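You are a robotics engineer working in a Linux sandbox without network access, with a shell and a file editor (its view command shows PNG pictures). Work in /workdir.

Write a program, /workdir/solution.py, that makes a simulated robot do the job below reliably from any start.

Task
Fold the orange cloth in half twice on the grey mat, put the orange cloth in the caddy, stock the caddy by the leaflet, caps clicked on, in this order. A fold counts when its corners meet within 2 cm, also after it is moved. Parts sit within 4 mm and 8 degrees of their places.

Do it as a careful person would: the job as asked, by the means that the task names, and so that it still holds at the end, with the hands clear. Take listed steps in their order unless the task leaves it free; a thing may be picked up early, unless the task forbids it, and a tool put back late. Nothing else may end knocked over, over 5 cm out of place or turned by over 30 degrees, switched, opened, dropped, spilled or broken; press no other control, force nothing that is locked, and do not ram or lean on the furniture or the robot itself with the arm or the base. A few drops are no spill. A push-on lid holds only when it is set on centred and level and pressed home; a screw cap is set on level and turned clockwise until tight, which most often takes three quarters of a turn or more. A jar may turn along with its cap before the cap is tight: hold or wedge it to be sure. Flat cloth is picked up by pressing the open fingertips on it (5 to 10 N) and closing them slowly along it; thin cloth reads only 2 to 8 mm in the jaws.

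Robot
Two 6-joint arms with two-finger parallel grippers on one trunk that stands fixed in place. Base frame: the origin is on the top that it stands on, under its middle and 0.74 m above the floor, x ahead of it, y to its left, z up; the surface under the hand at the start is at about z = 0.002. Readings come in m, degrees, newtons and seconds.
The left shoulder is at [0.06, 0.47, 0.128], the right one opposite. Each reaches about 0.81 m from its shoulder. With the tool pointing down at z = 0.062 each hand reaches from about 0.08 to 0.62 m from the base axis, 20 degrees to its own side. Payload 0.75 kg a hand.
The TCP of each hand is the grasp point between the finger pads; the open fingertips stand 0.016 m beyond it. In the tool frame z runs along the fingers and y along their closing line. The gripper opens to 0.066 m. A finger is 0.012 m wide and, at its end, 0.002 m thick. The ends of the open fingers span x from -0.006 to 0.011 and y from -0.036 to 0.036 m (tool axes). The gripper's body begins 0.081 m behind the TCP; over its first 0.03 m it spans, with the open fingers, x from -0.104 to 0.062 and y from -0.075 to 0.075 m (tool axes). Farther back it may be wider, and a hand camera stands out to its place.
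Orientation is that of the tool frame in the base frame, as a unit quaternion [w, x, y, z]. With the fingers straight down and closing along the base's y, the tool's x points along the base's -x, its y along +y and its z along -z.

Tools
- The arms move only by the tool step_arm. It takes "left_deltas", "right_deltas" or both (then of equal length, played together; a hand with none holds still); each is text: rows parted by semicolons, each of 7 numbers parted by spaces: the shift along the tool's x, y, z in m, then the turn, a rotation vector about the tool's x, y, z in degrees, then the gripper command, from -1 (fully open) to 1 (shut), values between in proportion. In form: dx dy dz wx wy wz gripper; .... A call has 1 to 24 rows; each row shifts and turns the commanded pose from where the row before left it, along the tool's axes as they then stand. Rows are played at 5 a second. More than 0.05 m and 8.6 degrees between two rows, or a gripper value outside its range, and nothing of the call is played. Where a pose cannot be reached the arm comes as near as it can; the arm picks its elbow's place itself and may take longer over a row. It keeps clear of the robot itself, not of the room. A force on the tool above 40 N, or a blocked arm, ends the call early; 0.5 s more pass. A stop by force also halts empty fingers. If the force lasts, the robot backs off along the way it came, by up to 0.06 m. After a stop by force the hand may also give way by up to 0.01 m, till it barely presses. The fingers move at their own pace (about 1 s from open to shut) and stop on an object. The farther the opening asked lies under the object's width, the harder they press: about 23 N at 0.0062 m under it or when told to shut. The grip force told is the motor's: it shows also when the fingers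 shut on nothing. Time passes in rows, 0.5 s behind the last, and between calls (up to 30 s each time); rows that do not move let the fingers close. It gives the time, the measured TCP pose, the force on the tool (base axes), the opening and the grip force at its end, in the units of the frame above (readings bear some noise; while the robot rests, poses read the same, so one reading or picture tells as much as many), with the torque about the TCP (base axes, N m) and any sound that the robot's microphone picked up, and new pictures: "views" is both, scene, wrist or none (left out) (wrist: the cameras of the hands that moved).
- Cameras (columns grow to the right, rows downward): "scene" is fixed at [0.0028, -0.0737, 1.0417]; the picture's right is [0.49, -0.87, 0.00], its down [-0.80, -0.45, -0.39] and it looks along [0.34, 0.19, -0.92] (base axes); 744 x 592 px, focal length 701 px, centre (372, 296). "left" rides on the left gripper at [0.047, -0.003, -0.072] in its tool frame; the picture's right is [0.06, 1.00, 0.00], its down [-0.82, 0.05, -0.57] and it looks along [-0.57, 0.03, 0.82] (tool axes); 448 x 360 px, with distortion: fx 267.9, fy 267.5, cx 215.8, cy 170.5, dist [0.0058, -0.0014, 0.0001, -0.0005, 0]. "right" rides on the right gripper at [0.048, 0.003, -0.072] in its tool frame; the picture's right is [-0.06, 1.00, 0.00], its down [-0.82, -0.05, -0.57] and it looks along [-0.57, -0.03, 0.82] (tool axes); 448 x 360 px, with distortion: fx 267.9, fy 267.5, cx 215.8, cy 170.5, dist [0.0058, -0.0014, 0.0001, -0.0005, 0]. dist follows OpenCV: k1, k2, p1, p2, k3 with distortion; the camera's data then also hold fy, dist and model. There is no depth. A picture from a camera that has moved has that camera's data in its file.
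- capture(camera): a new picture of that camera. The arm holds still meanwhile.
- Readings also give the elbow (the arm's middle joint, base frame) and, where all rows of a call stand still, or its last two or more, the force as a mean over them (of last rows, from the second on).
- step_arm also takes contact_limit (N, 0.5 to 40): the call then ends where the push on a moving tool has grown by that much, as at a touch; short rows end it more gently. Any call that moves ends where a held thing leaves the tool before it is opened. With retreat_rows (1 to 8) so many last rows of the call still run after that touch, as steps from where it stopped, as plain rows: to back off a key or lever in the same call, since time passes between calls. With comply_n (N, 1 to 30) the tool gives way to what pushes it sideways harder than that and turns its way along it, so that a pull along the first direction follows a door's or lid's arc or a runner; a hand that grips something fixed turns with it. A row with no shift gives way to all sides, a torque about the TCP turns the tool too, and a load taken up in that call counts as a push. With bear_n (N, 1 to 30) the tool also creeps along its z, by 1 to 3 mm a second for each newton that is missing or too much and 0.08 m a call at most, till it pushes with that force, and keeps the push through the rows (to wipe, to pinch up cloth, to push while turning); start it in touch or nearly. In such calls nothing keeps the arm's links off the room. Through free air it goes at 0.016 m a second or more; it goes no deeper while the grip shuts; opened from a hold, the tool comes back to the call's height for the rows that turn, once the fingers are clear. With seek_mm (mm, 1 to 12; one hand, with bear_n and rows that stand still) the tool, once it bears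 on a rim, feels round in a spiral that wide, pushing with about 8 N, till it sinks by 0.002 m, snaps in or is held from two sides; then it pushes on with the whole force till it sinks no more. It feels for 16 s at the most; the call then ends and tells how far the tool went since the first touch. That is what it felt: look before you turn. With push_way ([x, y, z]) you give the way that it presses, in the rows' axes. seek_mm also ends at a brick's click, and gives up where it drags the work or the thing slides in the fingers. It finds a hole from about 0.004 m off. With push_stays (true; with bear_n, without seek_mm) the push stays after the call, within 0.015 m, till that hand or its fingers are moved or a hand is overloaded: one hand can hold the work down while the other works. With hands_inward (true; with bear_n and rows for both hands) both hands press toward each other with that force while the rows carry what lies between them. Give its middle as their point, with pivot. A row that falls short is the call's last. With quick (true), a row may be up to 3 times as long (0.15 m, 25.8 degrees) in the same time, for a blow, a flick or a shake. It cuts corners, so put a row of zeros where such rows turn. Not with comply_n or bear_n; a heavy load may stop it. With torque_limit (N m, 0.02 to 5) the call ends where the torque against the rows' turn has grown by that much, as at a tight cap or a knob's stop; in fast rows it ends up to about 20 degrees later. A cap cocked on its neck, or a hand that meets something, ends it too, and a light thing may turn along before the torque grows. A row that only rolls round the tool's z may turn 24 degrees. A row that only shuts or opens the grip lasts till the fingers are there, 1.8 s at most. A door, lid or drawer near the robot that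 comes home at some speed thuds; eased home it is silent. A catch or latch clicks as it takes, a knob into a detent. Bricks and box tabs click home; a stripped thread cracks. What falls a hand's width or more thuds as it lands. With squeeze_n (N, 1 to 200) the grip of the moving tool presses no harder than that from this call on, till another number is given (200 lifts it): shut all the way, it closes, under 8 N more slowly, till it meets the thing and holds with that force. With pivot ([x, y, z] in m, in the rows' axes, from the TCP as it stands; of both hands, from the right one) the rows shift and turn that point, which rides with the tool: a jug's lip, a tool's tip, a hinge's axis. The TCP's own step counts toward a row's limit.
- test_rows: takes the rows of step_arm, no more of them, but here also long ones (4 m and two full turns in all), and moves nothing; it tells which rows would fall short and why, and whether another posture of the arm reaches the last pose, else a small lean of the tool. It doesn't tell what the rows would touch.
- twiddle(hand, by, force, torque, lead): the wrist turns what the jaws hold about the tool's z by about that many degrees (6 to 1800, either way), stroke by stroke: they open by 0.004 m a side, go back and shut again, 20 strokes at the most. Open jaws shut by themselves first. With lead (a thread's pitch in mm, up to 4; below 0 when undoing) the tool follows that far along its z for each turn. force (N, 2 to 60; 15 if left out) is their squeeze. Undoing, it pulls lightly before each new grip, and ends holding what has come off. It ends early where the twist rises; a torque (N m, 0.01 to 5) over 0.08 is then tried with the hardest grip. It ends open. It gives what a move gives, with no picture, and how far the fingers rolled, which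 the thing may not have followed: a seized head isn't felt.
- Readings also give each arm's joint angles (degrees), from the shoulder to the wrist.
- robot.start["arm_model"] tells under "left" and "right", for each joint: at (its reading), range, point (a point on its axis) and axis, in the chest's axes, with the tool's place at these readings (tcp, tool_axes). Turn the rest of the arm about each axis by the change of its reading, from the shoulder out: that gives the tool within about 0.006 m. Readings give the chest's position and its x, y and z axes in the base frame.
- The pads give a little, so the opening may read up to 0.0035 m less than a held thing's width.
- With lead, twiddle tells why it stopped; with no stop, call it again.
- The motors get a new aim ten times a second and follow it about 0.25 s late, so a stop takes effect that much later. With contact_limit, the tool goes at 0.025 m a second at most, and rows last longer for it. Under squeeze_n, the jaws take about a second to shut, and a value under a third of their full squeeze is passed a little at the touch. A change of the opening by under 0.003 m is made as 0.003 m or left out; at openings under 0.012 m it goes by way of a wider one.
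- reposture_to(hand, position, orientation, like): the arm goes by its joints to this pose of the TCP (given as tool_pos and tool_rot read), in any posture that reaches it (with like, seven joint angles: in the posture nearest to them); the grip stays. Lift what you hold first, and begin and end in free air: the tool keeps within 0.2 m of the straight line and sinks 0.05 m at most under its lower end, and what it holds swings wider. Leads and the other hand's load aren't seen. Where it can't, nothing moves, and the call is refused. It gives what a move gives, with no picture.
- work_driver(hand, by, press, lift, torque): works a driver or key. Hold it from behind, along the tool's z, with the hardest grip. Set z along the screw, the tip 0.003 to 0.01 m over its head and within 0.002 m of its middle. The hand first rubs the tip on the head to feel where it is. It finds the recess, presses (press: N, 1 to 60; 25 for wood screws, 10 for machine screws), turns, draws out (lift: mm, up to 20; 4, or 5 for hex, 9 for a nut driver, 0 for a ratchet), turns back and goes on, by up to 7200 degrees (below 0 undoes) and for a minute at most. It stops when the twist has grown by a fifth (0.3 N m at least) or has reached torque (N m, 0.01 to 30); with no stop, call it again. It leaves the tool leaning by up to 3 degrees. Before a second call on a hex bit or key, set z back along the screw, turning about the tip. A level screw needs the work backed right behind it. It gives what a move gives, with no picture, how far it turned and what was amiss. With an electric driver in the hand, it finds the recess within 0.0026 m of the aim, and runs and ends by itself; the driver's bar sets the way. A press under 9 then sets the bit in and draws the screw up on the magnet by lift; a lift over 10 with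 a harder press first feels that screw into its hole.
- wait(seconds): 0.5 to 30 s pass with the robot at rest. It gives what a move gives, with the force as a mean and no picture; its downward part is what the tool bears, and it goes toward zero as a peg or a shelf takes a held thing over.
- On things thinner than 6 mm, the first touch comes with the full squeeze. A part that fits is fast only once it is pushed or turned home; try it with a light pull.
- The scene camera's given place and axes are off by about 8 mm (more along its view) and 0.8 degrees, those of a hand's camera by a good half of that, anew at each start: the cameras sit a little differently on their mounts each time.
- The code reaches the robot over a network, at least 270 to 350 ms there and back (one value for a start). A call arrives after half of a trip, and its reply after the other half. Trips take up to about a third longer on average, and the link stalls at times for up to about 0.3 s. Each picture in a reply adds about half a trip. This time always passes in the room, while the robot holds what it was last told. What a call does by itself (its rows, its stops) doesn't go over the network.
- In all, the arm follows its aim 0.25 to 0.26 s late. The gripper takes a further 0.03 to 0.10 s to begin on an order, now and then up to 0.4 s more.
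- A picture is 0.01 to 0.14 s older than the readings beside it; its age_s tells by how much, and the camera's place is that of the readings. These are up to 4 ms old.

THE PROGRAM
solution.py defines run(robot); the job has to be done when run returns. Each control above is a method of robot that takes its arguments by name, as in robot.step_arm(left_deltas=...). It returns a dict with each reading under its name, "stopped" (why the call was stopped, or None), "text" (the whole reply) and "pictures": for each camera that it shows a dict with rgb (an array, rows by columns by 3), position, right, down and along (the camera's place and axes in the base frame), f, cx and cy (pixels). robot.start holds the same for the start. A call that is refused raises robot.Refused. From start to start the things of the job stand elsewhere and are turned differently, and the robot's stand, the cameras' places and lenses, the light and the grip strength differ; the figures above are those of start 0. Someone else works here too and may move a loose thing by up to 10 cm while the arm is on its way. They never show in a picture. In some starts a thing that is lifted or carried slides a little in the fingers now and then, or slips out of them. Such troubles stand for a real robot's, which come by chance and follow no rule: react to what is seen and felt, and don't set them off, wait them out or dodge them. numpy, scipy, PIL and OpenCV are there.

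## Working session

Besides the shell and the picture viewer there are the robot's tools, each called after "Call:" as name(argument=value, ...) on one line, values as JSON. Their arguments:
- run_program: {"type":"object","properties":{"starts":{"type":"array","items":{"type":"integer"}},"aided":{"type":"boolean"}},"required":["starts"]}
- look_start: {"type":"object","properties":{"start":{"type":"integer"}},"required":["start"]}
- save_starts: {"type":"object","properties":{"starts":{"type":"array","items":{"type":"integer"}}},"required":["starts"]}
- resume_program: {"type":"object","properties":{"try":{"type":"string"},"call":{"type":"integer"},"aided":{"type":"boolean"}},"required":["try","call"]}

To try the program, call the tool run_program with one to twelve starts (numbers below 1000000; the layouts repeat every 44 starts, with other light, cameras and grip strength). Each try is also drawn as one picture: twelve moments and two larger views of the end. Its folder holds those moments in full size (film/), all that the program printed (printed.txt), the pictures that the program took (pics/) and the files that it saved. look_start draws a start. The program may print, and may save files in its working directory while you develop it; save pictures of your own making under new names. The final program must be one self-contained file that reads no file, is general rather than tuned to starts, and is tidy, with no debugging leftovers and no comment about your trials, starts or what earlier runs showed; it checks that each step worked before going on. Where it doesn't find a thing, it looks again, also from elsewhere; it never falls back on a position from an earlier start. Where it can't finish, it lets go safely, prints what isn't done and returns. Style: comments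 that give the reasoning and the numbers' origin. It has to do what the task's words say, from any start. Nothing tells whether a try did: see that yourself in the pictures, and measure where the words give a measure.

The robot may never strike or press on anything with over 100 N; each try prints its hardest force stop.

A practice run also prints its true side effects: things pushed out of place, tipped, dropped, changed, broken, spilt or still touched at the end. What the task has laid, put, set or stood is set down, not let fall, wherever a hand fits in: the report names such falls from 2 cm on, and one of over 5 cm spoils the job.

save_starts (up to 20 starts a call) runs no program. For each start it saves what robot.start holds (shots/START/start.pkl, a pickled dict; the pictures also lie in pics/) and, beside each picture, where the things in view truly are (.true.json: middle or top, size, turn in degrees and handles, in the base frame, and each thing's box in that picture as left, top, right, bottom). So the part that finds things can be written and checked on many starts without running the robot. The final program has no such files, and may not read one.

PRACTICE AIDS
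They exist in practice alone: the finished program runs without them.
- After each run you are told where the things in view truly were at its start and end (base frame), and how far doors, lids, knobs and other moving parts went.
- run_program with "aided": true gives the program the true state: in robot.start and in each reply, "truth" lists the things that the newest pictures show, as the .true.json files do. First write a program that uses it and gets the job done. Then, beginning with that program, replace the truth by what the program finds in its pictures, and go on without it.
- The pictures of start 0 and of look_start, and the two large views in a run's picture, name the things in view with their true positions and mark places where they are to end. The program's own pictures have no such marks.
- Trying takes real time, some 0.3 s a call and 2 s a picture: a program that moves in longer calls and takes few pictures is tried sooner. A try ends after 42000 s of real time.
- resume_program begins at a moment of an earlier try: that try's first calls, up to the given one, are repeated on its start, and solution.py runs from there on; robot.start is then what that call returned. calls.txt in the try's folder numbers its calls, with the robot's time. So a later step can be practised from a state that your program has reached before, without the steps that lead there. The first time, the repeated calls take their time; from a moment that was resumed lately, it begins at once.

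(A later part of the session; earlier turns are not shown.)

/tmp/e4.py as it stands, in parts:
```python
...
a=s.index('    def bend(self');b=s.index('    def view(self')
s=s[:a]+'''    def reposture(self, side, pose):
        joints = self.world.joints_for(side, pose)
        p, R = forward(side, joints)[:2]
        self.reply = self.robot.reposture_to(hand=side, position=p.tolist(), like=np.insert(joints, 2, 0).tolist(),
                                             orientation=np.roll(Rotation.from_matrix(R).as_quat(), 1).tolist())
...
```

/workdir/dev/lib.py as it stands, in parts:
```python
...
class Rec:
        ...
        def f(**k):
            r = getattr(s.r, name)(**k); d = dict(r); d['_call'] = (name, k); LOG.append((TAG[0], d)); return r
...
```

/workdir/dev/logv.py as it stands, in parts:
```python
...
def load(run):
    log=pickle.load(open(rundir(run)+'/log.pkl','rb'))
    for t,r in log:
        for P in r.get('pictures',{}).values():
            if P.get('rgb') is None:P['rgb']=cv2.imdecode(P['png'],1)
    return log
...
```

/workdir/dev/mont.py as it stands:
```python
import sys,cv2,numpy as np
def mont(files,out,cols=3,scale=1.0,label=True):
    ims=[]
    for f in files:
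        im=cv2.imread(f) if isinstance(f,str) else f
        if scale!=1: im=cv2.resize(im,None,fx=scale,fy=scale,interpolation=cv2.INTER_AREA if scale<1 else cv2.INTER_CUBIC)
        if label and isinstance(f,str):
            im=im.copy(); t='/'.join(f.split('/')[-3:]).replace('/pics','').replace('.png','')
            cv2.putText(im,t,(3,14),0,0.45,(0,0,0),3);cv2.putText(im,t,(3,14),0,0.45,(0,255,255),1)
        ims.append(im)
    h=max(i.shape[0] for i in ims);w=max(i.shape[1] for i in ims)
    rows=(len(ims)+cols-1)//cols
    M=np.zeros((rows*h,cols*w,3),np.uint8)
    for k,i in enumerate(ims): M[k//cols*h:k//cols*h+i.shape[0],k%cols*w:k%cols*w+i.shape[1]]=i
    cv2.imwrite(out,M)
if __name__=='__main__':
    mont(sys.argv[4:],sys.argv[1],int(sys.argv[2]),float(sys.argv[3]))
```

```bash
cd /workdir; cat src/g_cloth.py; cat dev/hook.py
```

```text
# ---------------------------------------------------------------------------------------------
# Handling the cloth
# ---------------------------------------------------------------------------------------------

PINCH = 0.032       # a narrower pinch raises too low a pleat to hold
NIP = 0.026         # wide enough to straddle a crease
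WIDE_NIP = 0.05     # and the corner of a packet
FOLD_WAY = 84       # about the heading that the first crease faces; both hands then reach both of its ends
# Shut fingers read less than 0.0005 when empty, 0.0012 on one layer and 0.002 or more on two.
ONE_LAYER, TWO_LAYERS = 0.001, 0.0018
LEANS = range(-30, 46, 5)
BANKS = (0, -15, 15, -30, 30, -45, 45)


def raised(stance, z):
    """Poses with the lowest corner of the fingertips, which are 0.01 wide, at this height."""
    return {side: tip_pose(at_height(tip, z + 0.005 * abs(np.sin(np.radians(angles[1])))), angles)
            for side, (tip, angles) in stance.items()}


def one_step(poses):
    return {side: [pose] for side, pose in poses.items()}


def shifted(arms, side, shift):
    p, R = arms.pose(side)
    return p + shift, R


def rise(arms, sides, height=0.05):
    return arms.move_all({side: [shifted(arms, side, UP * 0.02), shifted(arms, side, UP * height)]
                          for side in sides}, step=0.012)


def downward(arms, side, force=5):
    """The options with which a call presses straight down; 5 N take hold of cloth."""
    return {"bear_n": force, "push_way": (-arms.pose(side)[1][2]).round(4).tolist()}


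def lower(arms, stance, top):
    """Bring the fingertips to just over the cloth; the arms are too stiff to go further unfelt."""
    arms.move_all(one_step(raised(stance, top + 0.012)), step=0.01, rest=1)
    arms.settle(raised(stance, top + 0.008), 0.0015)
    arms.move_all(one_step(raised(stance, top + 0.004)), rest=1)


def come_down(arms, sheet, stance, opening, top=CLOTH_Z, at_hems=False):
    """Lower the hands after a close look. Gives the stance as that mends it, or None if they are not over the cloth.

    Only hands at a flat hem are mended: the camera looks aslant, and so misplaces what is raised.
    """
    arms.jaws.update(dict.fromkeys(stance, opening))
    travel(arms, raised(stance, top + 0.05), look=True)
    mended = {}
    for side, (tip, angles) in stance.items():
        view = arms.view(side)
        shift = sheet.shift_in(view, tip) if at_hems else 0
        if shift is None or norm((arms.tip(side) - tip)[:2]) > 0.03 or not sheet.still_in(view, tip):
            dbg("## GONE")  #DBG
            return None
        mended[side] = tip + shift, angles
    lower(arms, mended, top)
    return mended


def rub(arms, side, place, opening, force, shift=None):
    """Press the fingertips on the cloth, draw them along if there is a shift, and lift them off."""
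    arms.jaws[side] = opening
    arms.move(side, raised({side: place}, 0.045)[side])
    lower(arms, {side: place}, 0.008)
    arms.play({side: [(arms.joints(side), opening)] * 7}, **downward(arms, side, force))
    if shift is not None:
        track = arms.track({side: [shifted(arms, side, shift)]}, 0.003)[side]
        arms.play({side: track + track[-1:] * 2}, **downward(arms, side, force))
    rise(arms, [side])


def holds_cloth(arms, side):
    return arms.opening(side) > ONE_LAYER


def pinch(arms, side, place, inward, top, least):
    """Press and shut the lowered fingers. If they read less than least, the edge has slid out and they try further in."""
    (tip, angles), opening = place, arms.jaws[side]
    for attempt in range(3):
        if attempt:
            arms.jaws[side] = opening
            rise(arms, [side], 0.025)
            lower(arms, {side: (tip + toward(inward) * 0.003 * attempt, angles)}, top)
        arms.play({side: [(arms.joints(side), opening)] * 5}, squeeze_n=200, **downward(arms, side))
        # Under a limit to their squeeze the jaws shut within the one row.
        arms.play({side: [(arms.joints(side), 0)]}, squeeze_n=20, **downward(arms, side))
        dbg("pinch", side, arms.opening(side))  #DBG
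        if arms.opening(side) > least:
            break


def shut_shifting(arms, side, shift, **options):
    """Shut the jaws while the hand shifts. It starts a row ahead, as the arm follows later than the jaws."""
    rows = int((arms.jaws[side] + 0.002) / 0.0072) + 1
    track = arms.track({side: [shifted(arms, side, shift)]}, norm(shift) / rows)[side]
    openings = np.linspace(arms.jaws[side], 0.013, len(track))
    arms.play({side: [(joints, opening) for (joints, _), opening in zip(track, openings)]}, squeeze_n=200, **options)
    arms.play({side: [(arms.joints(side), 0)]}, squeeze_n=20, **options)


def nip(arms, side, inward, force=3):
    """Take a crease that the lowered fingers straddle. Says whether they hold it.

    The hand goes inward as the jaws close, so the finger on the cloth stays put and drags no layer
    over another.
    """
    arms.play({side: [(arms.joints(side), arms.jaws[side])] * 5}, squeeze_n=200, **downward(arms, side, force))
    shut_shifting(arms, side, inward * (arms.jaws[side] / 2 + 0.001), **downward(arms, side, force))
    return holds_cloth(arms, side)


def lift(arms, stance):
    """Lift the pinched cloth a little. Says whether all hands hold it; if not, all let go."""
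    if all(holds_cloth(arms, side) for side in stance):
        arms.move_all(one_step(raised(stance, 0.04)), step=0.008, tied=True)
        if all(holds_cloth(arms, side) for side in stance):
            return True
    dbg("## MISS", [arms.opening(side) for side in stance])  #DBG
    arms.move_all(one_step(raised(stance, 0.014)), step=0.008, tied=True)
    let_go(arms, stance)
    return False


def take(arms, sheet, stance, opening, top=CLOTH_Z, at_hems=False):
    """Come down, pinch and lift. Says whether all hands hold the cloth."""
    stance = come_down(arms, sheet, stance, opening, top, at_hems)
    if not stance:
        return False
    for side, place in stance.items():
        # For a fold it takes a whole pleat; on half of one the cloth hangs askew.
        pinch(arms, side, place, heading(sheet.middle - place[0]), top, TWO_LAYERS if at_hems else ONE_LAYER)
    return lift(arms, stance)


def let_go(arms, sides, opening=0.026):
    arms.set_jaws(dict.fromkeys(sides, opening), rows=2)
    rise(arms, sides)


def swung(before, after):
    """Routes from stance to stance. Two hands go round their middle, which keeps the cloth taut."""
    steps = np.linspace(0, 1, 7)
    routes = {side: between(side, tip_pose(*before[side]), tip_pose(*after[side]), steps) for side in after}
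    if len(routes) == 2:
        tips = [np.array([p + R @ TIP for p, R in routes[side]]) for side in SHOULDER]
        lines = tips[0] - tips[1]
        slack = (np.linspace(norm(lines[0]), norm(lines[-1]), len(steps)) - norm(lines))[:, None] * unit(lines)
        for side, sign in zip(SHOULDER, (1, -1)):
            routes[side] = [(p + sign * gap / 2, R) for (p, R), gap in zip(routes[side], slack)]
    return {side: route[1:] for side, route in routes.items()}


def lay(arms, plan, opening=0.026):
    """Follow a plan of plan_laying() and let go. If one hand loses the cloth, the other lays it down."""
    paces = [(0.015, 2), (0.015, 4)] + [(0.012, 0)] * (len(plan) - 4) + [(0.006, 1)]   # the rests calm its swing
    for k, (step, rest) in enumerate(paces, 1):
        routes = swung(plan[1], plan[2]) if k == 2 else {side: [tip_pose(*place)] for side, place in plan[k].items()}
        if not (arms.move_all(routes, step=step, rest=rest, tied=True)
                or arms.move_all({side: route[-1:] for side, route in routes.items()}, step=step, rest=rest, tied=True)):
            dbg("## STOP", arms.reply["stopped"])  #DBG
            break
        dbg_leg(arms, k)  #DBG
    dbg("laid with", [arms.opening(side) for side in plan[0]], [arms.reply[side + "_contact_force"] for side in plan[0]])  #DBG
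    let_go(arms, plan[0], opening)


def corner_choices(corner, along, across):
    """Pinches at a corner with the pleat along one edge, so that it sends no wave into the cloth."""
    tip = corner + toward(along) * 0.009 + toward(across) * (PINCH / 2 + 0.004)
    return [(2 * abs(off), tip, (along + flip + off, lean, 0))
            for flip in (0, 180) for off in range(-48, 49, 8) for lean in LEANS]


def edge_choices(edge, inward):
    """Pinches whose pleat runs inward from an edge."""
    return [(3 * abs(off), edge + toward(inward) * 0.01, (inward + flip + off, lean, 0))
            for flip in (0, 180) for off in (0, -6, 6, -12, 12) for lean in LEANS]


def carried(room, before, tips, yaws):
    """The next stance: at these places, at about these yaws and tilted as need be.

    No wrist may pass the end of its range: it would roll back the long way and wring the cloth.
    """
    choices = {}
    for side, (_, (yaw, *tilt)) in before.items():
        roll = wrist_roll(side, before[side]) - (yaws[side] - yaw)
        places = [(2 * abs(off) + np.hypot(lean - tilt[0], bank - tilt[1]), tips[side], (yaws[side] + off, lean, bank))
                  for off in (0, -12, 12, -24, 24) for lean in LEANS for bank in {tilt[1], *BANKS}]
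        choices[side] = [choice for choice in places if abs(wrist_roll(side, choice[1:]) - roll) < 130]
    return best_stance(room, choices, 0)


def glide(length, drag):
    """Stops (way still to go, height) that brush a hanging cloth's hem on the mat and lay it down.

    The hands go further than they sink, by drag, which sweeps the hem back and pulls it straight.
    """
    return [(length + drag, length + 0.02), (length - 0.025, length - 0.03), (0.012, 0.03), (0, 0.014)]


def plan_laying(room, choices, opening, ends, turns, way, stops):
    """Stances that pinch the cloth, lift it straight up, turn it and go along way to the ends, or None."""
    for stance in good_stances(room, choices, opening, (0, 0.05)):
        yaws = {side: angles[0] for side, (_, angles) in stance.items()}
        legs = [({side: at_height(tip, stops[0][1]) for side, (tip, _) in stance.items()}, yaws)]
        legs += [({side: at_height(end - toward(way) * back, z) for side, end in ends.items()},
                  {side: yaws[side] + turns[side] for side in stance}) for back, z in stops]
        plan = [stance]
        for tips, turned in legs:
            plan.append(plan[-1] and carried(room, plan[-1], tips, turned))
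        dbg_plan(plan)  #DBG
        if plan[-1]:
            return plan
    return None
# ---- dev only ----
import pickle, os, sys, time, traceback
np.set_printoptions(precision=4, suppress=True, linewidth=220)
LOG = []; TAG = ['']; OFF = [0]
def dbg(*a):
    with open('dbg.txt', 'a') as f: print(*a, file=f)
def dbg_tag(t): TAG[0] = t; dbg('##', t)
def dbg_img(name, im):
    os.makedirs('dbg', exist_ok=True); cv2.imwrite('dbg/%03d_%s.jpg' % (len(LOG) - 1, name), im)
def dbg_move(arms, tracks, options):
    r = arms.reply; LOG[-1][1]['_state'] = arms.world.state.copy()
    extra = [l for l in r['text'].split('\n') if not l.startswith(('left_', 'right_', 'chest', 'left joints', 'right joints', 'time_s', 'truth', 'stops so far'))]
    g=hands_gap({s:arms.pose(s) for s in SHOULDER})
    if g<.012:dbg('## GAP %.0f'%(g*1e3))
    for s in tracks:
        dbg('%3d %4.0f' % (len(LOG) - 1, r['time_s']), s[0], 'n%d' % len(tracks[s]), np.round(arms.tip(s), 4), 'e', np.round(difference(arms.pose(s), arms.world.tool_pose(s, tracks[s][-1][0])), 1), 'F', r[s + '_contact_force'], 'op', r[s + '_opening'], r[s + '_grasp_force'], options or '', str(extra)[:300] if extra else '')
def dbg_truth(name):
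    for _, r in LOG[::-1]:
        for t in r.get('truth', []):
            if t['name'] == name: return t
class Rec:
    def __init__(s, robot):
        s.r = robot; s.start = robot.start; s.Refused = robot.Refused; LOG.append(('start', dict(robot.start)))
    def __getattr__(s, name):
        def f(**k):
            r = getattr(s.r, name)(**k); d = dict(r); d['_call'] = (name, k); LOG.append((TAG[0], d)); return r
        return f
def dbg_key(r): return tuple(np.round(np.r_[r['time_s'], r['left_tool_pos'], r['right_tool_pos']], 4).tolist())
def dbg_save(name, arms, **extra):
    """state for resuming at the present call"""
    a = {k: v for k, v in vars(arms).items() if k not in ('robot', 'world', 'reply')}
    pickle.dump((dbg_key(arms.reply), dict(vars(arms.world)), a, extra), open('state_%s_%d.pkl' % (name, OFF[0] + len(LOG) - 1), 'wb'))
    dbg('saved', name, OFF[0] + len(LOG) - 1, arms.reply['time_s'])
def dbg_resume(robot):
    """arms, extra for a resumed try, or None"""
    import glob
    if robot.start['time_s'] == 0: return None
    key = np.array(dbg_key(robot.start)); best = None
    for f in glob.glob('/workdir/runs/*/state_*.pkl'):
        try: k, w, a, extra = pickle.load(open(f, 'rb'))
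        except Exception: continue
        d = np.abs(np.array(k) - key) @ np.r_[0.001, np.ones(6)]
        if best is None or d < best[0]: best = d, f, w, a, extra
    d, f, w, a, extra = best; dbg('resumed', f, d); OFF[0] = int(f[:-4].split('_')[-1])
    world = World(); vars(world).update(w); arms = Arms(robot, world); vars(arms).update({k: v for k, v in a.items() if k not in ('told', 'lead')})
    return arms, extra
def dbg_begin(robot):
    got = dbg_resume(robot)
    if got: return got[0]
    arms = Arms(robot, World()); survey(arms); w = arms.world
    for s in SHOULDER: dbg(s, np.round(w.arm(s), 1))
    for t, n in (('mat', 'grey mat'), ('caddy', 'teal cleaning caddy')): dbg(t, w.pose(t)[0], heading(w.pose(t)[1][:, 0]), dbg_truth(n))
    dbg_save('survey', arms); return arms
def dev_run(robot, main):
    try: main(Rec(robot))
    except Exception: dbg(traceback.format_exc()); print(traceback.format_exc().split("\n")[-2][-120:])
    finally:
        for _, r in LOG:
            if 'pictures' in r: r['pictures'] = {c: {**P, 'rgb': None, 'png': cv2.imencode('.png', P['rgb'])[1]} for c, P in r['pictures'].items()}
        pickle.dump(LOG, open('log.pkl', 'wb'))
LIKE = []
def dbg_like(*a): LIKE.append(a)
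SH=dict(zip(['bottle','blower','tube','pot','blue cap','black cap','lid'],['white spray bottle','red air blower','yellow swab tube','green putty pot','blue bottle cap','black tube cap','green pot lid']))
def dbg_name(): return os.getcwd().split('/')[-1].replace('start','')
def dbg_part(v,poses,tag):
    if not LOG:return
    im=cv2.resize(np.ascontiguousarray(v.rgb[...,::-1]),None,fx=2,fy=2,interpolation=cv2.INTER_CUBIC)
    P=[PARTS[n].outline(v,p)[0] for n,p in poses]+[v.world.point('caddy',e.at) for e in(CADDY_EDGES,RIM_EDGES)];P=np.vstack(P)
    for p in v.pixels(P)[v.depth(P)>.02]:cv2.circle(im,tuple(np.clip((p+.5)*2-.5,-1e4,1e4).round().astype(int).tolist()),2,(255,0,255),-1)
    cv2.putText(im,dbg_name()+' %d '%(len(LOG)-1)+tag,(3,40),0,1.4,(0,255,255),3);dbg_img('P_'+tag.replace(' ',''),im)
def dbg_lost(arms,name,load):
    dbg('## LOST',name,'held' if load else 'pick',arms.reply['stopped'])
    if 'truth' in LOG[0][1]:arms.robot.capture(camera='scene');dbg(dbg_truth(SH[name]))
def dbg_result(arms,room,name):
    if 'truth' not in LOG[0][1]:return
    arms.robot.capture(camera='left');t=dbg_truth(SH[name]);c=dbg_truth('teal cleaning caddy');own=(np.array(t['centre'])-c['centre'])@rot_z(c['yaw'])
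    dbg('## RESULT',name,((np.r_[own[:2],t['foot_top_z'][0]]-room.stocked[name])*1e3).round(1),t['tilt'],'caddy',c['centre'][:2],c['yaw'])
def dbg_held(arms,load,own=None):
    v=arms.view('left');dbg_part(v,[(load.name,load.pose(v.tool))],'held '+load.name)
    if 'truth' not in LOG[0][1]:return
    t=dbg_truth(SH[load.name]);c=dbg_truth('teal cleaning caddy');f=load.pose(arms.pose('left'))[0]
    tp=arms.world.point('caddy',(at_height(np.array(t['centre'])-c['centre'],0))@rot_z(c['yaw']))
    d=(at_height(tp,t['foot_top_z'][0])-f)@arms.pose('left')[1]
    dbg('true',(d*1e3).round(1),t['tilt'],'' if own is None else ('off',((tp-arms.world.point('caddy',own))@arms.pose('left')[1]*1e3)[:2].round(1).tolist()))
def dbg_at(arms,load,aim,f=''):
    dbg("at",f,((load.pose(arms.pose(HAND))[0]-aim)@arms.pose(HAND)[1]*[1e3,1e3,-1e3]).round(1),arms.reply["left_contact_force"][2],(arms.reply["stopped"] or "")[:12],arms.snaps)
HEMS=[]
def dbg_hem(e,d):HEMS.append((e,d))
VIEWS=[[]];CORN=[None]
def dbg_views(v):VIEWS[0]=v
def dbg_shift(arms):
    t=dbg_truth('grey mat');p,R=arms.world.pose('mat');A=rot_z(wrap(heading(R[:,0])-90,180))
    return lambda q:at_height(p+A@(np.array(q)-t['top']),q[2])
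def dbg_corners(arms):
    t=dbg_truth('orange cloth')
    if not t:return np.zeros((0,3))
    f=dbg_shift(arms);c=CORN[0]=np.array([f(q) for q in t['own_corners']])
    dbg('cloth',(c*1e3).round().astype(int).tolist(),t['lies_open'],t['top_z'],'sides',(norm(c-np.roll(c,1,0))*1e3).round().astype(int),'diag',(norm(c[:2]-c[2:])*1e3).round().astype(int))
    return c
def dbg_pair(d,corners,way=0):
    c=CORN[0];f=lambda p:'?' if c is None else (lambda d:str(d.argmin()) if d.min()<.012 else '%d~'%d.argmin() if d.min()<.03 else 'x')(norm(c[:,:2]-p[:2]))
    dbg('## pair','%d%s'%(d,'b' if way<0 else 'f'),'-'.join(f(v[0]) for v in corners.values()))
def dbg_plan(x):dbg('plan',[{s[0]:np.round(np.r_[st[s][0][:2]*1e3,wrap(st[s][1][0]),st[s][1][1:]]).astype(int).tolist() for s in st} if st else None for st in x])
def dbg_look(arms,sh,folds,way=None):
    tag=['heap' if len([1 for t,_ in LOG if t])==0 else 'laid','strip','packet','tray'][folds];dbg_tag(tag);c=dbg_corners(arms)
    sides,gaps=sh.shape([0,FOLD_WAY,FOLD_WAY,FOLD_WAY][folds]);m=''
    if len(c) and folds:
        D=norm(c[:,None]-c);m='MIS %d'%(1e3*(np.sort(D,1)[:,1].max() if folds==1 else D.max()))
    dbg('sheet %s %.3f'%(tag,sh.area),(sides*1e3).round().astype(int).tolist(),(gaps*1e3).round().astype(int).tolist(),m,'unseen',sh.unseen,'fur',sh.furrows())
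    dbg_sheet(sh,c,tag,.19 if folds<2 else .12);dbg_save(tag,arms)
def dbg_sheet(sh,c,tag,half=.19):
    cell=half/300;u=np.arange(half,-half,-cell)[:600];m=sh.middle;X,Y=np.meshgrid(m[0]+u,m[1]+u,indexing='ij');P=np.stack([X,Y,X*0+.004],-1)
    acc=np.zeros((600,600,3));n=np.zeros((600,600,1))
    for v in VIEWS[0]:
        px=v.pixels(P).astype(np.float32);im=cv2.remap(np.ascontiguousarray(v.rgb[...,::-1]),px[...,0],px[...,1],cv2.INTER_CUBIC);s=v.sees(P)[...,None];acc+=im*s;n+=s
    im=(acc/np.maximum(n,1)).astype(np.uint8);f=lambda p:(int((m[1]+half-p[1])/cell),int((m[0]+half-p[0])/cell))
    for k,p in enumerate(c):cv2.circle(im,f(p),4,(0,255,0),2);cv2.putText(im,str(k),f(p),0,1,(255,255,255),2)
    cv2.putText(im,dbg_name()+' '+tag,(3,40),0,1.4,(0,255,255),3);dbg_img('S_'+tag,im)

FILM=[0]
def dbg_leg(arms,k):
    if not FILM[0]:return
    r=arms.robot.capture(camera='scene');P=r['pictures']['scene'];t=dbg_truth('orange cloth');c=np.array(t['own_corners']);D=norm(c[:,None]-c)
    m=np.array(t['centre'])-P['position'];u=int(P['cx']+P['f']*(m@P['right'])/(m@P['along']));v=int(P['cy']+P['f']*(m@P['down'])/(m@P['along']))
    im=np.pad(P['rgb'][...,::-1],((200,200),(200,200),(0,0)))[v+90:v+310,u+90:u+310];im=cv2.resize(np.ascontiguousarray(im),(600,600),interpolation=cv2.INTER_CUBIC)
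    cv2.putText(im,'leg%d %d'%(k,D.max()*1e3),(3,40),0,1.4,(0,255,255),3);dbg_img('S_leg',im);dbg('leg',k,(c*1e3).round().astype(int).tolist(),[(arms.tip(s)*1e3).round().astype(int).tolist() for s in SHOULDER])
def variant(V):
    """next variant of a batch of resumes"""
    try:k=int(open('/workdir/dev/count').read())
    except Exception:k=0
    open('/workdir/dev/count','w').write(str(k+1));dbg('pinch variant',V[k%len(V)]);return V[k%len(V)]

def dbg_snap(arms,name,side='right'):
    im=cv2.resize(np.ascontiguousarray(arms.view(side).rgb[0:300,70:370,::-1]),(600,600),interpolation=cv2.INTER_CUBIC);cv2.putText(im,dbg_name()+' '+name,(3,40),0,1.4,(0,255,255),3);dbg_img('T_'+name.replace(' ',''),im)
REL={}
def dbg_rel(arms,tag,inward=None):
    """corners as upper 1, lower 1, lower 2, upper 2: outward, along, up"""
    if 'truth' not in LOG[0][1]:return
    arms.robot.capture(camera='scene');c=np.array(dbg_truth('orange cloth')['own_corners'])
    if inward is not None:REL['u']=-toward(inward)
    u=REL['u'];v=np.cross(UP,u)
    if tag=='start':
        a=[k for k in range(4) if c[k]@v>c.mean(0)@v];pairs=[(k,[j for j in((k+1)%4,(k-1)%4) if j not in a][0]) for k in a];pairs.sort(key=lambda p:-c[list(p),2].sum()-.3*(c[list(p)]@u).sum())
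        REL['k']=[pairs[0][0],pairs[1][0],pairs[1][1],pairs[0][1]]
    c=c[REL['k']]
    if inward is not None:REL['o']=c[1:3].mean(0)
    o=REL['o'];dbg('rel',tag,(np.c_[(c-o)@u,(c-o)@v,c[:,2]]*1e3).round().astype(int).tolist())
def dbg_ends(arms,points,ways,tag):
    for p,way in zip(points,ways):
        R=tool_rot(way,0);cam=at_height(p,.13)-toward(way)*.045;pose=cam-R@[.047,0,-.072],R;arms.jaws['right']=FULL_OPENING
        if reachable('right',*pose):
            travel(arms,{'right':pose},look=True);dbg_snap(arms,tag);LOG[-1][1]['_end']=(tag,p,way)

def dbg_second(st,page):
    f=lambda R:'%d/%d'%(np.degrees(np.arcsin(R[0,2])),np.degrees(np.arcsin(R[1,2])))
    dbg('theta',st and [int(wrap(a)) for a in st['left'][1]],page and ' '.join(f(R) for _,R in page['left'])+' R '+f(page['right'][-1][1]))

MORE=[0]
def dbg_more(arms,tag,side='right'):
    if MORE[0]:
        if tag in('wall','o40','up'):dbg_rel(arms,tag)
        dbg_snap(arms,'m'+tag,side)
        if tag in('low','o40','up'):dbg_snap(arms,'m'+tag+'r','right')
def dbg_trail(arms):
    if not MORE[0]:return
    arms.robot.capture(camera='scene');c=np.array(dbg_truth('orange cloth')['own_corners']);d=arms.tip('left')-c.mean(0);h=heading(d)
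    c=c[REL['k']] if REL else c;f=(c[:2].mean(0)-c[2:].mean(0))@rot_z(h)
    dbg('pinch h%d m%d f%d,%d'%(h,1e3*norm(c[:,None]-c).max(),f[0]*1e3,f[1]*1e3))
```

```bash
cd /workdir; ls runs/163_start28 | head; ls runs/163_start28/pics | wc -l; ls runs/163_start28/pics | tail -3; cat dev/pv.py; head -5 runs/163_start28/calls.txt | cut -c1-250; wc -l runs/163_start28/calls.txt; grep -n -i "stop\|force on\|snap\|thud" runs/163_start28/calls.txt | cut -c1-200 | head -30
```

```text
calls.txt
film
film.png
pics
printed.txt
solution.py
626
942_left.png
943_left.json
943_left.png
"""pv.py run filter cols scale [from to] : contact sheet of a run's own pictures"""
import sys,glob,json,cv2,numpy as np;sys.path.insert(0,'/workdir/dev')
from mont import mont
d='/workdir/runs/'+sys.argv[1];lo,hi=(int(sys.argv[5]),int(sys.argv[6])) if len(sys.argv)>5 else (29,9999)
P=sorted((int(f.split('/')[-1].split('_')[0]),f.split('_')[-1][:-5],f) for f in glob.glob(d+'/pics/*.json'))
ims=[];last=-9
for n,side,f in P:
    if not lo<=n<=hi or side=='scene':continue
    j=json.load(open(f));z=j['position'][2];im=cv2.imread(f[:-5]+'.png')
    if sys.argv[2]=='cloth':
        if side!='right' or .14<z<.27 or (z<=.14 and (j['position'][0]>.2 or j['along'][0]<.5)):continue
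        if z>.27:
            again=n-last<=2;last=n
            if again:continue
    elif sys.argv[2]!='all' and side!=sys.argv[2]:continue
    s=float(sys.argv[4]);im=cv2.resize(im,None,fx=s,fy=s,interpolation=cv2.INTER_AREA);cv2.putText(im,'%d%s'%(n,side[0]),(2,14),0,.5,(0,0,0),3);cv2.putText(im,'%d%s'%(n,side[0]),(2,14),0,.5,(0,255,255),1);ims.append(im)
mont(ims,'/workdir/dev/v/a.png',int(sys.argv[3]),1,False);print(len(ims))
1 2.8 s step_arm
2 4.1 s step_arm
3 7.0 s step_arm
4 10.2 s step_arm
5 15.2 s step_arm
1170 runs/163_start28/calls.txt
```

```bash
cd /workdir; python - <<'E'
import glob,json
P=sorted((int(f.split('/')[-1].split('_')[0]),f.split('_')[-1][:-5],f) for f in glob.glob('runs/163_start28/pics/*.json'))
print(json.load(open(P[-1][2])).keys())
print(' '.join('%d:%d,%d,%d'%(n,*[round(1000*x) for x in json.load(open(f))['position']]) for n,s,f in P if s=='left' and n>600))
E
```

```text
dict_keys(['position', 'right', 'down', 'along', 'f', 'cx', 'cy', 'fy', 'dist', 'model', 'age_s'])
602:307,59,145 617:367,158,327 618:322,280,322 619:452,285,328 620:298,414,348 621:268,236,348 622:306,222,348 623:279,348,347 624:326,436,348 625:432,386,349 626:6,139,267 627:37,123,197 630:38,120,127 631:282,296,259 633:284,294,168 634:285,294,158 642:310,334,267 643:346,350,130 646:343,350,93 647:281,296,259 648:284,297,213 668:176,253,264 669:196,217,218 672:194,218,116 673:290,257,260 674:290,252,162 675:290,254,146 684:360,411,266 685:402,405,180 688:398,406,125 689:322,128,258 690:323,123,172 691:325,131,158 704:98,419,261 705:127,390,116 708:125,390,89 709:307,215,258 710:308,214,196 724:121,216,267 725:128,174,144 728:130,176,110 729:297,169,256 731:296,162,157 732:297,167,141 740:88,349,262 741:98,309,114 744:98,312,89 745:310,171,260 746:311,173,159 833:326,174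,260 834:326,172,160 925:296,414,346 926:268,237,349 927:307,220,350 928:279,349,345 929:325,437,349 931:432,386,350 932:200,193,256 933:163,350,255 934:5,315,258 935:43,158,258 937:82,337,264 938:104,301,114 941:105,302,89 942:310,177,259 943:306,174,156 1030:324,175,260 1031:324,173,159 1124:299,415,346 1125:267,237,350 1126:308,219,349 1127:277,348,345 1128:326,436,348 1129:432,386,350 1130:219,251,257 1131:107,367,255 1132:-9,257,259 1151:171,215,258 1152:85,351,256 1153:-51,268,258 1169:168,212,258 1170:87,352,256 1171:-52,268,258 1186:298,415,346 1187:267,235,348 1189:308,220,347 1190:278,349,346 1191:325,438,348 1192:432,387,350 1193:186,272,254 1194:39,339,257 1195:-28,192,261 1199:299,415,347 1200:267,237,347 1201:308,220,349 1202:277,350,346 1203:326,437,350 1204:433,386,348 1205:164,152,257 1206:151,313,254 1207:-12,299,260 1208:4,137,258 1218:296,417,348 1219:268,235,346 1220:307,222,349 1221:278,349,346 1222:328,436,348 1223:430,386,350 1225:232,486,347 1226:382,484,349 1228:366,210,348 1229:257,135,351 1230:202,164,347 1231:282,120,349 1232:184,258,345 1233:270,296,350 1234:178,243,258 1235:90,377,254 1236:-46,290,260
```

```bash
cd /workdir; python - <<'E'
import sys,cv2;sys.path.insert(0,'dev')
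from mont import mont
ims=[]
for n in (724,725,728,729,731,732,740,741,744,745,746,833,834,927,937,938,941,942,943,1030,1031,1126,1130,1132):
    im=cv2.imread('runs/163_start28/pics/%03d_left.png'%n);im=cv2.resize(im,None,fx=.66,fy=.66,interpolation=cv2.INTER_AREA);cv2.putText(im,str(n),(2,14),0,.5,(0,255,255),1);ims.append(im)
mont(ims,'dev/v/a.png',6,1,False)
E
```

```text
(no output)
```

View /workdir/dev/v/a.png

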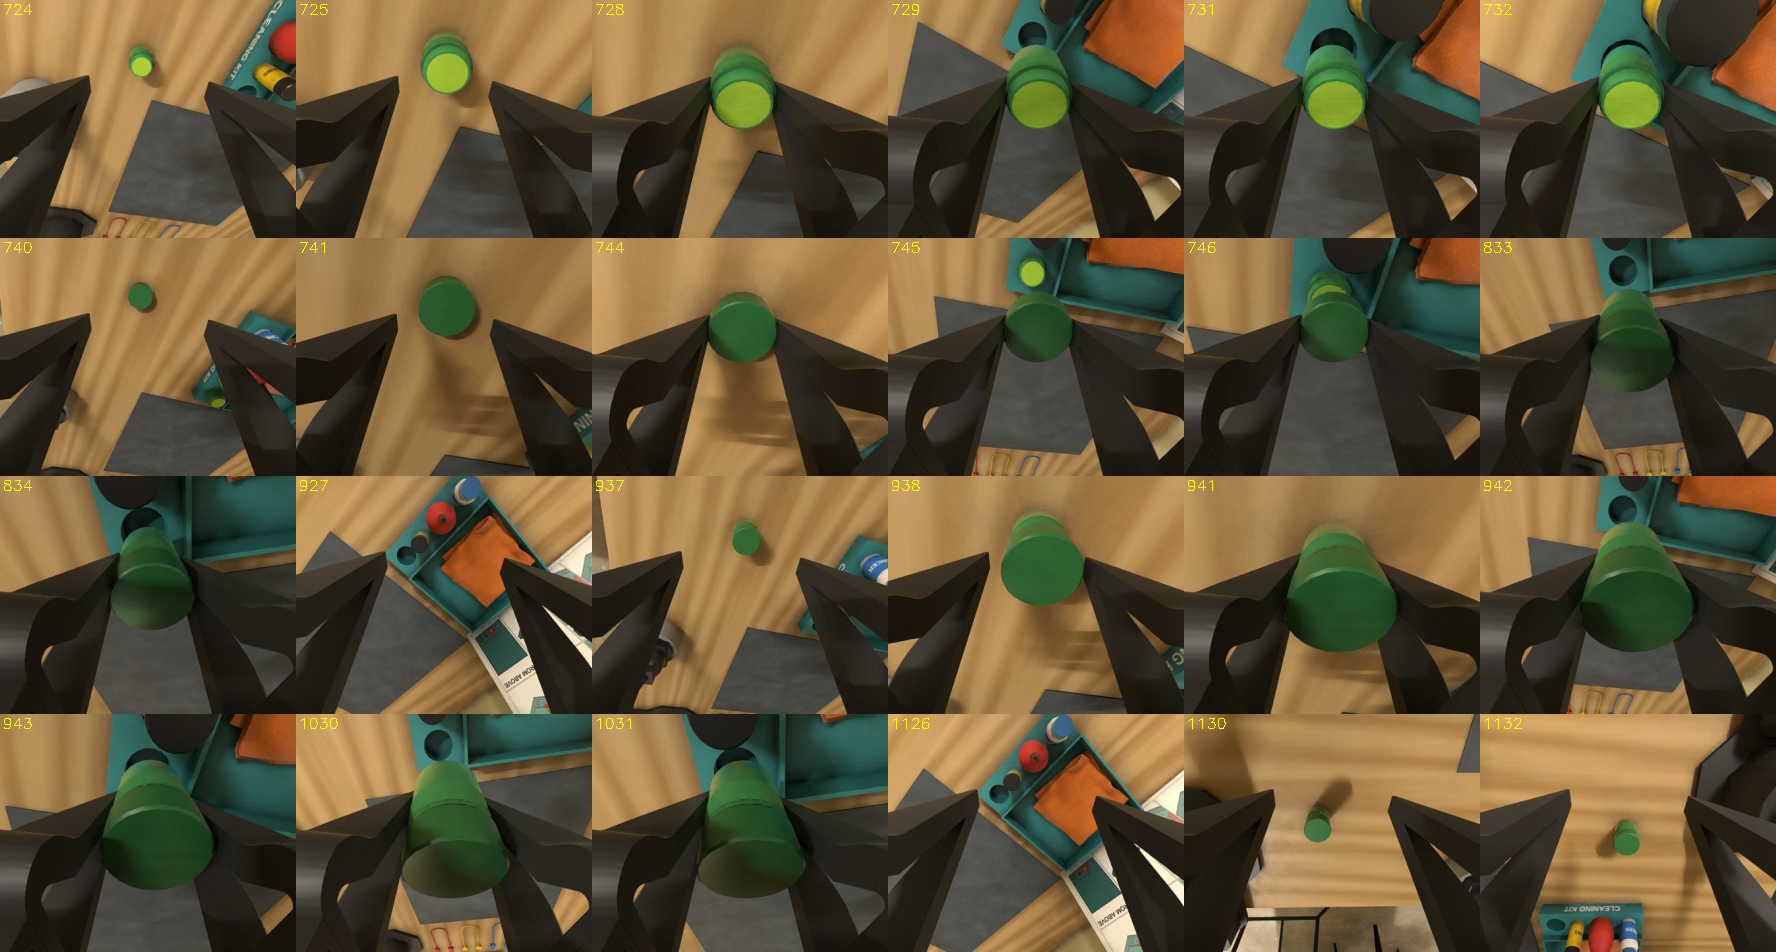

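```bash
cd /workdir; cat src/c_arm.py; python - <<'E'
import glob,os
import numpy as np
L=[l.split() for l in open('runs/163_start28/calls.txt')]
print([ (l[0],l[1],l[3]) for l in L if l[3]!='step_arm'][:40])
E
```

```text
# ---------------------------------------------------------------------------------------------
# Moving the arms
# ---------------------------------------------------------------------------------------------

ROWS_PER_CALL = 24
ROW_TURN = 6.0      # of the 8.6 degrees that a row may turn; the rest is room for the trailing
TRAVEL = 0.03       # m a row (0.15 m/s) in free air
GIVE = 0.2          # degrees that a joint's reading lags for each N m, measured against the table
SAFE_Z = 0.19       # the fingertips then clear the tallest part, 0.118, with a cap in them


def trailing(side, joints, way):
    """How far each joint's command lies ahead of its reading; way (-1 to 1) is how it last turned.

    Measured in free air: the friction has a fixed part and one that grows with the load, and the
    shoulder also droops under the load.
    """
    load = gravity_torque(side, joints)
    friction = np.array([0.12, 0.15, 0.1, 0.12, 0.12, 0.12]) + np.array([0, 0.1, 0.07, 0, 0, 0]) * np.abs(load)
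    return way * friction - np.array([0, 0.17, 0, 0, 0, 0]) * load


class Arms:
    """Both arms, addressed in true poses.

    Rows are steps from the last command, which is never told. It is taken to lie ahead of the
    joint readings by the trailing, so each move also makes up for what the one before fell short.
    """

    def __init__(self, robot, world):
        self.robot, self.world, self.reply = robot, world, robot.start
        self.way = {side: np.zeros(6) for side in SHOULDER}
        self.snaps = 0      # heard so far
        self.lead = {}      # of a command that was left beyond something firm
        self.jaws = {side: self.opening(side) for side in SHOULDER}

    def joints(self, side):
        return inverse(side, *read_pose(self.reply, side))

    def pose(self, side):
        return self.world.tool_pose(side, self.joints(side))

    def tip(self, side):
        p, R = self.pose(side)
        return p + R @ TIP

    def opening(self, side):
        return self.reply[side + "_opening"]

    def straight(self):
        """The arms whose elbow is about straight, which reads 11 degrees, or bent backward."""
        return [side for side in SHOULDER if self.reply[side + "_joint angles"][3] < 15]

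    def told(self, side):
        """The joint readings that the last command would give in free air."""
        return self.joints(side) + self.lead.get(side, 0)

    def play(self, tracks, look=False, tied=False, **options):
        """Run equally long tracks of (joint readings, opening), one per hand, as rows.

        Says whether they ran to their end. What hands fall short that are tied to something is
        not made up for: that would wind the soft arms up, and they would spring when let go.
        """
        steps = [self.steps(side, track) for side, track in tracks.items()]
        rows = []
        for together in zip(*steps):    # a step that is too long for one row is split
            parts = 1 + int(max(max(norm(shift) / 0.049, norm(turn) / 8.5) for shift, turn, _ in together))
            rows += [[" ".join(f"{v:.6f}" for v in (*shift @ rot(turn * k / parts) / parts, *turn / parts, grip))
                      for shift, turn, grip in together] for k in range(parts)]
        for first in range(0, len(rows), ROWS_PER_CALL):
            lines = zip(*rows[first:first + ROWS_PER_CALL])
            last = first + ROWS_PER_CALL >= len(rows)
            self.reply = self.robot.step_arm(**{side + "_deltas": "; ".join(own) for side, own in zip(tracks, lines)},
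                                             views="wrist" if look and last else "none", **options)
            self.snaps += "snap" in self.reply["text"]
            dbg_move(self, {s: t[first:first + ROWS_PER_CALL] or t for s, t in tracks.items()}, options)  #DBG
            if self.reply["stopped"] or "out of reach" in self.reply["text"]:
                return False
        if tied:
            self.lead.update({side: track[-1][0] - self.joints(side) for side, track in tracks.items()})
        return True

    def steps(self, side, track):
        """(shift, turn, gripper command) from each command of the track to the next."""
        before, steps = self.told(side), []
        self.lead.pop(side, None)
        p0, R0 = forward(side, before + trailing(side, before, self.way[side]))[:2]
        for joints, self.jaws[side] in track:
            # A joint that is asked for a tenth of a degree or more counts as turning that way.
            self.way[side] = np.clip(self.way[side] + 20 * (joints - before), -1, 1)
            p, R = forward(side, joints + trailing(side, joints, self.way[side]))[:2]
            steps.append((R0.T @ (p - p0), rotvec(R0.T @ R), np.clip(1 - 2 * self.jaws[side] / FULL_OPENING, -1, 1)))
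            before, p0, R0 = joints, p, R
        return steps

    def track(self, routes, step):
        """Tracks along routes of poses; the hands pass their n-th poses at the same time."""
        tracks = {side: [] for side in routes}
        here = {side: self.world.tool_pose(side, self.told(side)) for side in routes}
        *_, last = legs = list(zip(*routes.values()))
        for leg in legs:
            count = 0 if leg is not last else 1
            for side, end in zip(routes, leg):
                swing, roll = swing_and_roll(side, here[side], end)
                count = max(count, norm(end[0] - here[side][0]) / step, np.hypot(norm(swing), roll) / ROW_TURN)
            count = int(np.ceil(count - 1e-3))
            for side, end in zip(routes, leg):
                poses = between(side, here[side], end, np.linspace(0, 1, count + 1)[1:])
                tracks[side] += [(self.world.joints_for(side, pose), self.jaws[side]) for pose in poses]
                here[side] = end
        return tracks

    def move_all(self, routes, step=TRAVEL, rest=0, look=False, **options):
        tracks = self.track(routes, step)
        # A picture is up to 0.14 s older than its readings, so the hand rests a row before it.
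        rest = max(rest, int(look))
        return self.play({side: t + t[-1:] * rest for side, t in tracks.items()}, look, **options)

    def move(self, side, *route, **options):
        return self.move_all({side: route}, **options)

    def set_jaws(self, openings, rows=1, look=False, **options):
        tracks = {side: [(self.joints(side), o)
                         for o in np.linspace(self.jaws[side], opening, rows + 1)[1:]]
                  for side, opening in openings.items()}
        return self.play(tracks, look, **options)

    def settle(self, poses, within=0.001, tries=3):
        """Move again till the fingertips lie this close to where the poses put them."""
        for _ in range(tries):
            off = {side: [pose] for side, pose in poses.items()
                   if norm(self.tip(side) - pose[0] - pose[1] @ TIP) > within}
            if off:
                self.move_all(off, rest=1)

    def push(self, side, pose, force=0.0, rows=4):
        """Go to a pose that may be blocked, and press down on it with this force.

        Each joint is led by its own share of the load. A command that merely lies lower would
        tilt the soft arm and drag the work sideways.
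        """
        start, end = self.told(side), self.world.joints_for(side, pose)
        end = end - GIVE * force * jacobian(side, end)[2]
        track = [(joints, self.jaws[side]) for joints in np.linspace(start, end, rows + 1)[1:]]
        self.play({side: track + track[-1:]}, tied=True)

    def reposture(self, side, pose):
        joints = self.world.joints_for(side, pose)
        p, R = forward(side, joints)[:2]
        self.reply = self.robot.reposture_to(hand=side, position=p.tolist(), like=np.insert(joints, 2, 0).tolist(),
                                             orientation=np.roll(Rotation.from_matrix(R).as_quat(), 1).tolist())
        dbg("## BEND", side, self.reply[side + "_joint angles"][3])  #DBG

    def view(self, side):
        """The hand's picture at the end of the last move, or a new one."""
        if side not in self.reply.get("pictures", {}):
            self.reply = {**self.reply, "pictures": self.robot.capture(camera=side)["pictures"]}
        return View(self.reply, side, self.world)

    def look(self, poses):
        self.move_all({side: [pose] for side, pose in poses.items()}, look=True)
        return [self.view(side) for side in poses]


# ---------------------------------------------------------------------------------------------
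# The first look round
# ---------------------------------------------------------------------------------------------

def survey_pose(x, y, yaw):
    return np.array([x, y, 0.27]), tool_rot(yaw, -12)


# Places over the table from which the cameras cover all that the hands can reach. The fingers hide
# the lower corners of a picture, so the views overlap and turn.
SURVEY = [{"left": survey_pose(*left), "right": survey_pose(*right)} for left, right in (
    ((0.33, 0.42, 0), (0.27, -0.16, 10)), ((0.30, 0.24, 0), (0.25, -0.30, 40)),
    ((0.33, 0.20, -50), (0.36, -0.34, 90)), ((0.27, 0.32, -110), (0.20, -0.22, -10)),
    ((0.30, 0.42, -150), (0.40, -0.26, 130)), ((0.42, 0.36, -120), (0.30, -0.22, 60)))]
ELSEWHERE = [survey_pose(*place) for place in (
    (0.26, 0.50, 20), (0.40, 0.46, -60), (0.38, 0.24, 60), (0.28, 0.16, 40), (0.22, 0.14, -60),
    (0.26, 0.10, -140), (0.16, 0.24, -150), (0.24, 0.30, 170))]
PARKED = {"left": (np.array([0.30, 0.36, 0.27]), tool_rot(-20)),
          "right": (np.array([0.28, -0.44, 0.27]), tool_rot(20))}


def check_poses(side, target, turns, leans, height):
    """Reachable poses that look at the target from several sides."""
    outward = heading(target - SHOULDER[side])
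    poses = [looking_at(target, outward + turn, lean, height) for turn, lean in zip(turns, leans)]
    return [pose for pose in poses if reachable(side, *pose) and pose[0][0] < 0.45]


def survey(arms):
    """Find the mat and the caddy, and calibrate both arms on them. Gives the views."""
    world = arms.world
    arms.jaws.update(dict.fromkeys(SHOULDER, FULL_OPENING))
    travel(arms, SURVEY[0])
    if arms.straight():
        raise Trouble("an elbow is stuck")
    views = [view for poses in SURVEY for view in arms.look(poses)]
    for side in SHOULDER:
        own = [view for view in views if view.side == side]
        world.mounts[side] = (np.mean([v.given_mount[0] for v in own], 0),
                              Rotation.from_matrix([v.given_mount[1] for v in own]).mean().as_matrix())
        world.learn_cast(own)
    world.adjust(views, ("fingers",), WIDE)

    for thing, find, sides in (("mat", find_mat, ("right", "left")), ("caddy", find_caddy, ("left",))):
        if not find(world, [view for view in views if view.side in sides]):
            views += [view for pose in ELSEWHERE for view in arms.look({"left": pose, "right": PARKED["right"]})]
            if not find(world, [view for view in views if view.side in sides]):
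                raise Trouble(f"the {thing} was not found")
    world.adjust(views, ("mat", "caddy"), WIDE, keep=False)

    # Lower and leaning postures, like those of the work, pin the joints' zeros down.
    middle = world.pose("mat")[0]
    for offset, turns, leans in (((0.12, 0.1), (-25, 25), (25, 10)), ((-0.1, 0.1), (-70, 0, 70), (0, 20, 0)),
                                 ((0.1, -0.1), (-40, 40), (-15, 15))):
        for pose in check_poses("right", middle + [*offset, 0], turns, leans, 0.16):
            views += arms.look({"right": pose})
    arms.move("right", PARKED["right"])
    for target, turns, leans in ((world.point("caddy", SOCKETS.mean(0)), (-100, -35, 35, 100), (0, -15, 0, 0)),
                                 (middle + [-0.05, 0.13, 0], (-20, 15), (15, 30)),
                                 (middle + [0.08, 0.08, 0], (0,), (35,))):
        for pose in check_poses("left", target, turns, leans, 0.18):
            views += arms.look({"left": pose})
    arms.move("left", PARKED["left"])
    world.adjust(views, ("mat", "caddy"), WIDE)
    return views
[]
```

```bash
cd /workdir; python - <<'E'
L=[float(l.split()[1]) for l in open('runs/163_start28/calls.txt')]
print(' '.join('%d:%.1f'%(k+1,L[k]-L[k-1]) for k in range(650,860)))
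print(L[670],L[-1])
E
cat dev/x60.py; cat dev/build.py; grep -n "capture\|robot\.[a-z_]*(" src/*.py | cut -c1-140
```

```text
651:1.5 652:1.5 653:1.6 654:1.4 655:1.6 656:1.5 657:1.5 658:1.6 659:1.5 660:3.3 661:2.5 662:1.9 663:1.2 664:1.5 665:4.0 666:2.3 667:1.9 668:1.5 669:1.8 670:1.4 671:2.0 672:1.5 673:1.7 674:1.7 675:4.1 676:2.7 677:1.8 678:1.3 679:1.5 680:4.5 681:2.4 682:1.5 683:1.3 684:1.3 685:1.4 686:1.5 687:1.6 688:1.5 689:1.5 690:1.5 691:1.5 692:1.6 693:1.5 694:1.2 695:1.6 696:1.4 697:1.5 698:1.5 699:1.5 700:1.6 701:1.5 702:1.3 703:1.5 704:1.5 705:1.5 706:1.5 707:1.5 708:1.5 709:1.5 710:1.3 711:1.5 712:1.6 713:1.5 714:1.5 715:1.5 716:1.5 717:1.6 718:1.3 719:1.5 720:1.4 721:1.6 722:1.5 723:1.5 724:1.6 725:1.5 726:1.2 727:1.6 728:1.5 729:1.5 730:1.5 731:1.5 732:1.5 733:1.5 734:1.3 735:1.5 736:1.5 737:1.5 738:1.5 739:1.5 740:1.6 741:1.4 742:1.3 743:1.5 744:1.5 745:1.5 746:1.6 747:1.4 748:1.5 749:1.6 750:1.3 751:1.5 752:1.5 753:1.6 754:1.5 755:1.5 756:1.5 757:1.5 758:1.3 759:1.5 760:1.5 761:1.5 762:1.5 763:1.5 764:1.5 765:1.5 766:1.5 767:3.0 768:2.4 769:1.5 770:1.3 771:1.3 772:1.6 773:1.5 774:1.5 775:1.5 776:1.5 777:1.5 778:1.4 779:1.5 780:1.5 781:1.3 782:1.4 783:1.5 784:1.5 785:1.4 786:1.5 787:1.6 788:1.5 789:1.3 790:1.5 791:1.5 792:1.5 793:1.5 794:1.5 795:1.5 796:1.5 797:1.3 798:1.6 799:1.6 800:1.5 801:1.5 802:1.6 803:1.5 804:1.5 805:1.3 806:1.5 807:1.5 808:1.4 809:1.6 810:1.5 811:1.6 812:1.4 813:1.3 814:1.8 815:1.4 816:1.5 817:1.6 818:1.5 819:1.5 820:1.5 821:1.3 822:1.5 823:1.5 824:1.6 825:1.5 826:1.4 827:1.5 828:1.5 829:1.3 830:1.5 831:1.6 832:1.5 833:1.6 834:1.5 835:1.6 836:1.5 837:1.3 838:1.4 839:1.5 840:1.5 841:1.5 842:1.5 843:1.4 844:1.6 845:1.3 846:1.5 847:1.5 848:1.5 849:1.6 850:1.4 851:1.6 852:1.4 853:1.5 854:4.9 855:1.6 856:2.2 857:1.5 858:4.9 859:2.7 860:3.3
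1908.2 2932.6
ORDER=[None]
def layers(arms,tag):
    arms.robot.capture(camera='scene');t=dbg_truth('orange cloth');c=np.array(t['own_corners']);d=c.mean(0)-t['centre'];h=heading(d)
    if ORDER[0] is None:ORDER[0]=np.argsort(c[:,2])
    x=np.c_[c@toward(h+45),c@toward(h-45),c[:,2]][ORDER[0]]*1e3
    dbg('LAY',tag,'h%d'%wrap(h+180),'m%d'%norm(x[:,None]-x).max(),str((x-x[0])[1:].round().astype(int).tolist()).replace(' ',''))
def main(robot):
    arms, extra = dbg_resume(robot); room=Room(arms.world)
    sheet=look_at_cloth(arms,True); layers(arms,dbg_name())
    _, free, _, closed = sheet.frame(FOLD_WAY); h=heading(free-closed); u,v=toward(h+45),toward(h-45)
    for k in range(3):
        arms.jaws['left']=FULL_OPENING
        poses=(looking_at(at_height(free-u*.008-v*.02,.012),heading(-u)+t,0,.085) for t in (0,-15,-30,-45,-60))
        pose=next(p for p in poses if reachable('left',*p) and room.clearance(p,FULL_OPENING)>.012)
        travel(arms,{'left':pose},look=True);dbg_snap(arms,'hem','left')
        try:dbg('LAY edges',np.round(np.array(end_edges(arms.view('left'),free,u,-v))*1e3,1))
        except Trouble as e:dbg('LAY',e)
        if k==2:break
        st=best_stance(room,{'left':[(0,at_height(free-u*.04-v*.035,.008),(y,0,0)) for y in range(0,360,20)]},0,(0,.05));dbg_plan([st])
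        arms.jaws['left']=0;travel(arms,raised(st,.06));rub(arms,'left',st['left'],0,2,u*0.009);travel(arms,PARKED);layers(arms,'rub')
"""build.py dev [experiment.py] | final | lib"""
import sys,glob,re
parts=[open(f).read().rstrip('\n')+'\n' for f in sorted(glob.glob('/workdir/src/*.py'))]
src='\n\n'.join(parts)
if sys.argv[1]=='final':
    src='\n'.join(l for l in src.split('\n') if not l.rstrip().endswith('#DBG'))
    assert 'dbg' not in src.lower()
    open('/workdir/solution.py','w').write(src)
else:
    src=src.replace('def run(robot):','def main(robot):')+'\n\n'+open('/workdir/dev/hook.py').read()
    open('/workdir/dev/lib.py','w').write(src)
    if sys.argv[1]=='dev':
        if len(sys.argv)>2:src+='\n\n'+open(sys.argv[2]).read()
        src+='\n\ndef run(robot):\n    dev_run(robot, main)\n'
        open('/workdir/solution.py','w').write(src)
compile(src,'s','exec')
src/c_arm.py:73:            self.reply = self.robot.step_arm(**{side + "_deltas": "; ".join(own) for side, own in zip(tracks, lines)},
src/c_arm.py:150:        self.reply = self.robot.reposture_to(hand=side, position=p.tolist(), like=np.insert(joints, 2, 0).tolist(),
src/c_arm.py:157:            self.reply = {**self.reply, "pictures": self.robot.capture(camera=side)["pictures"]}
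```

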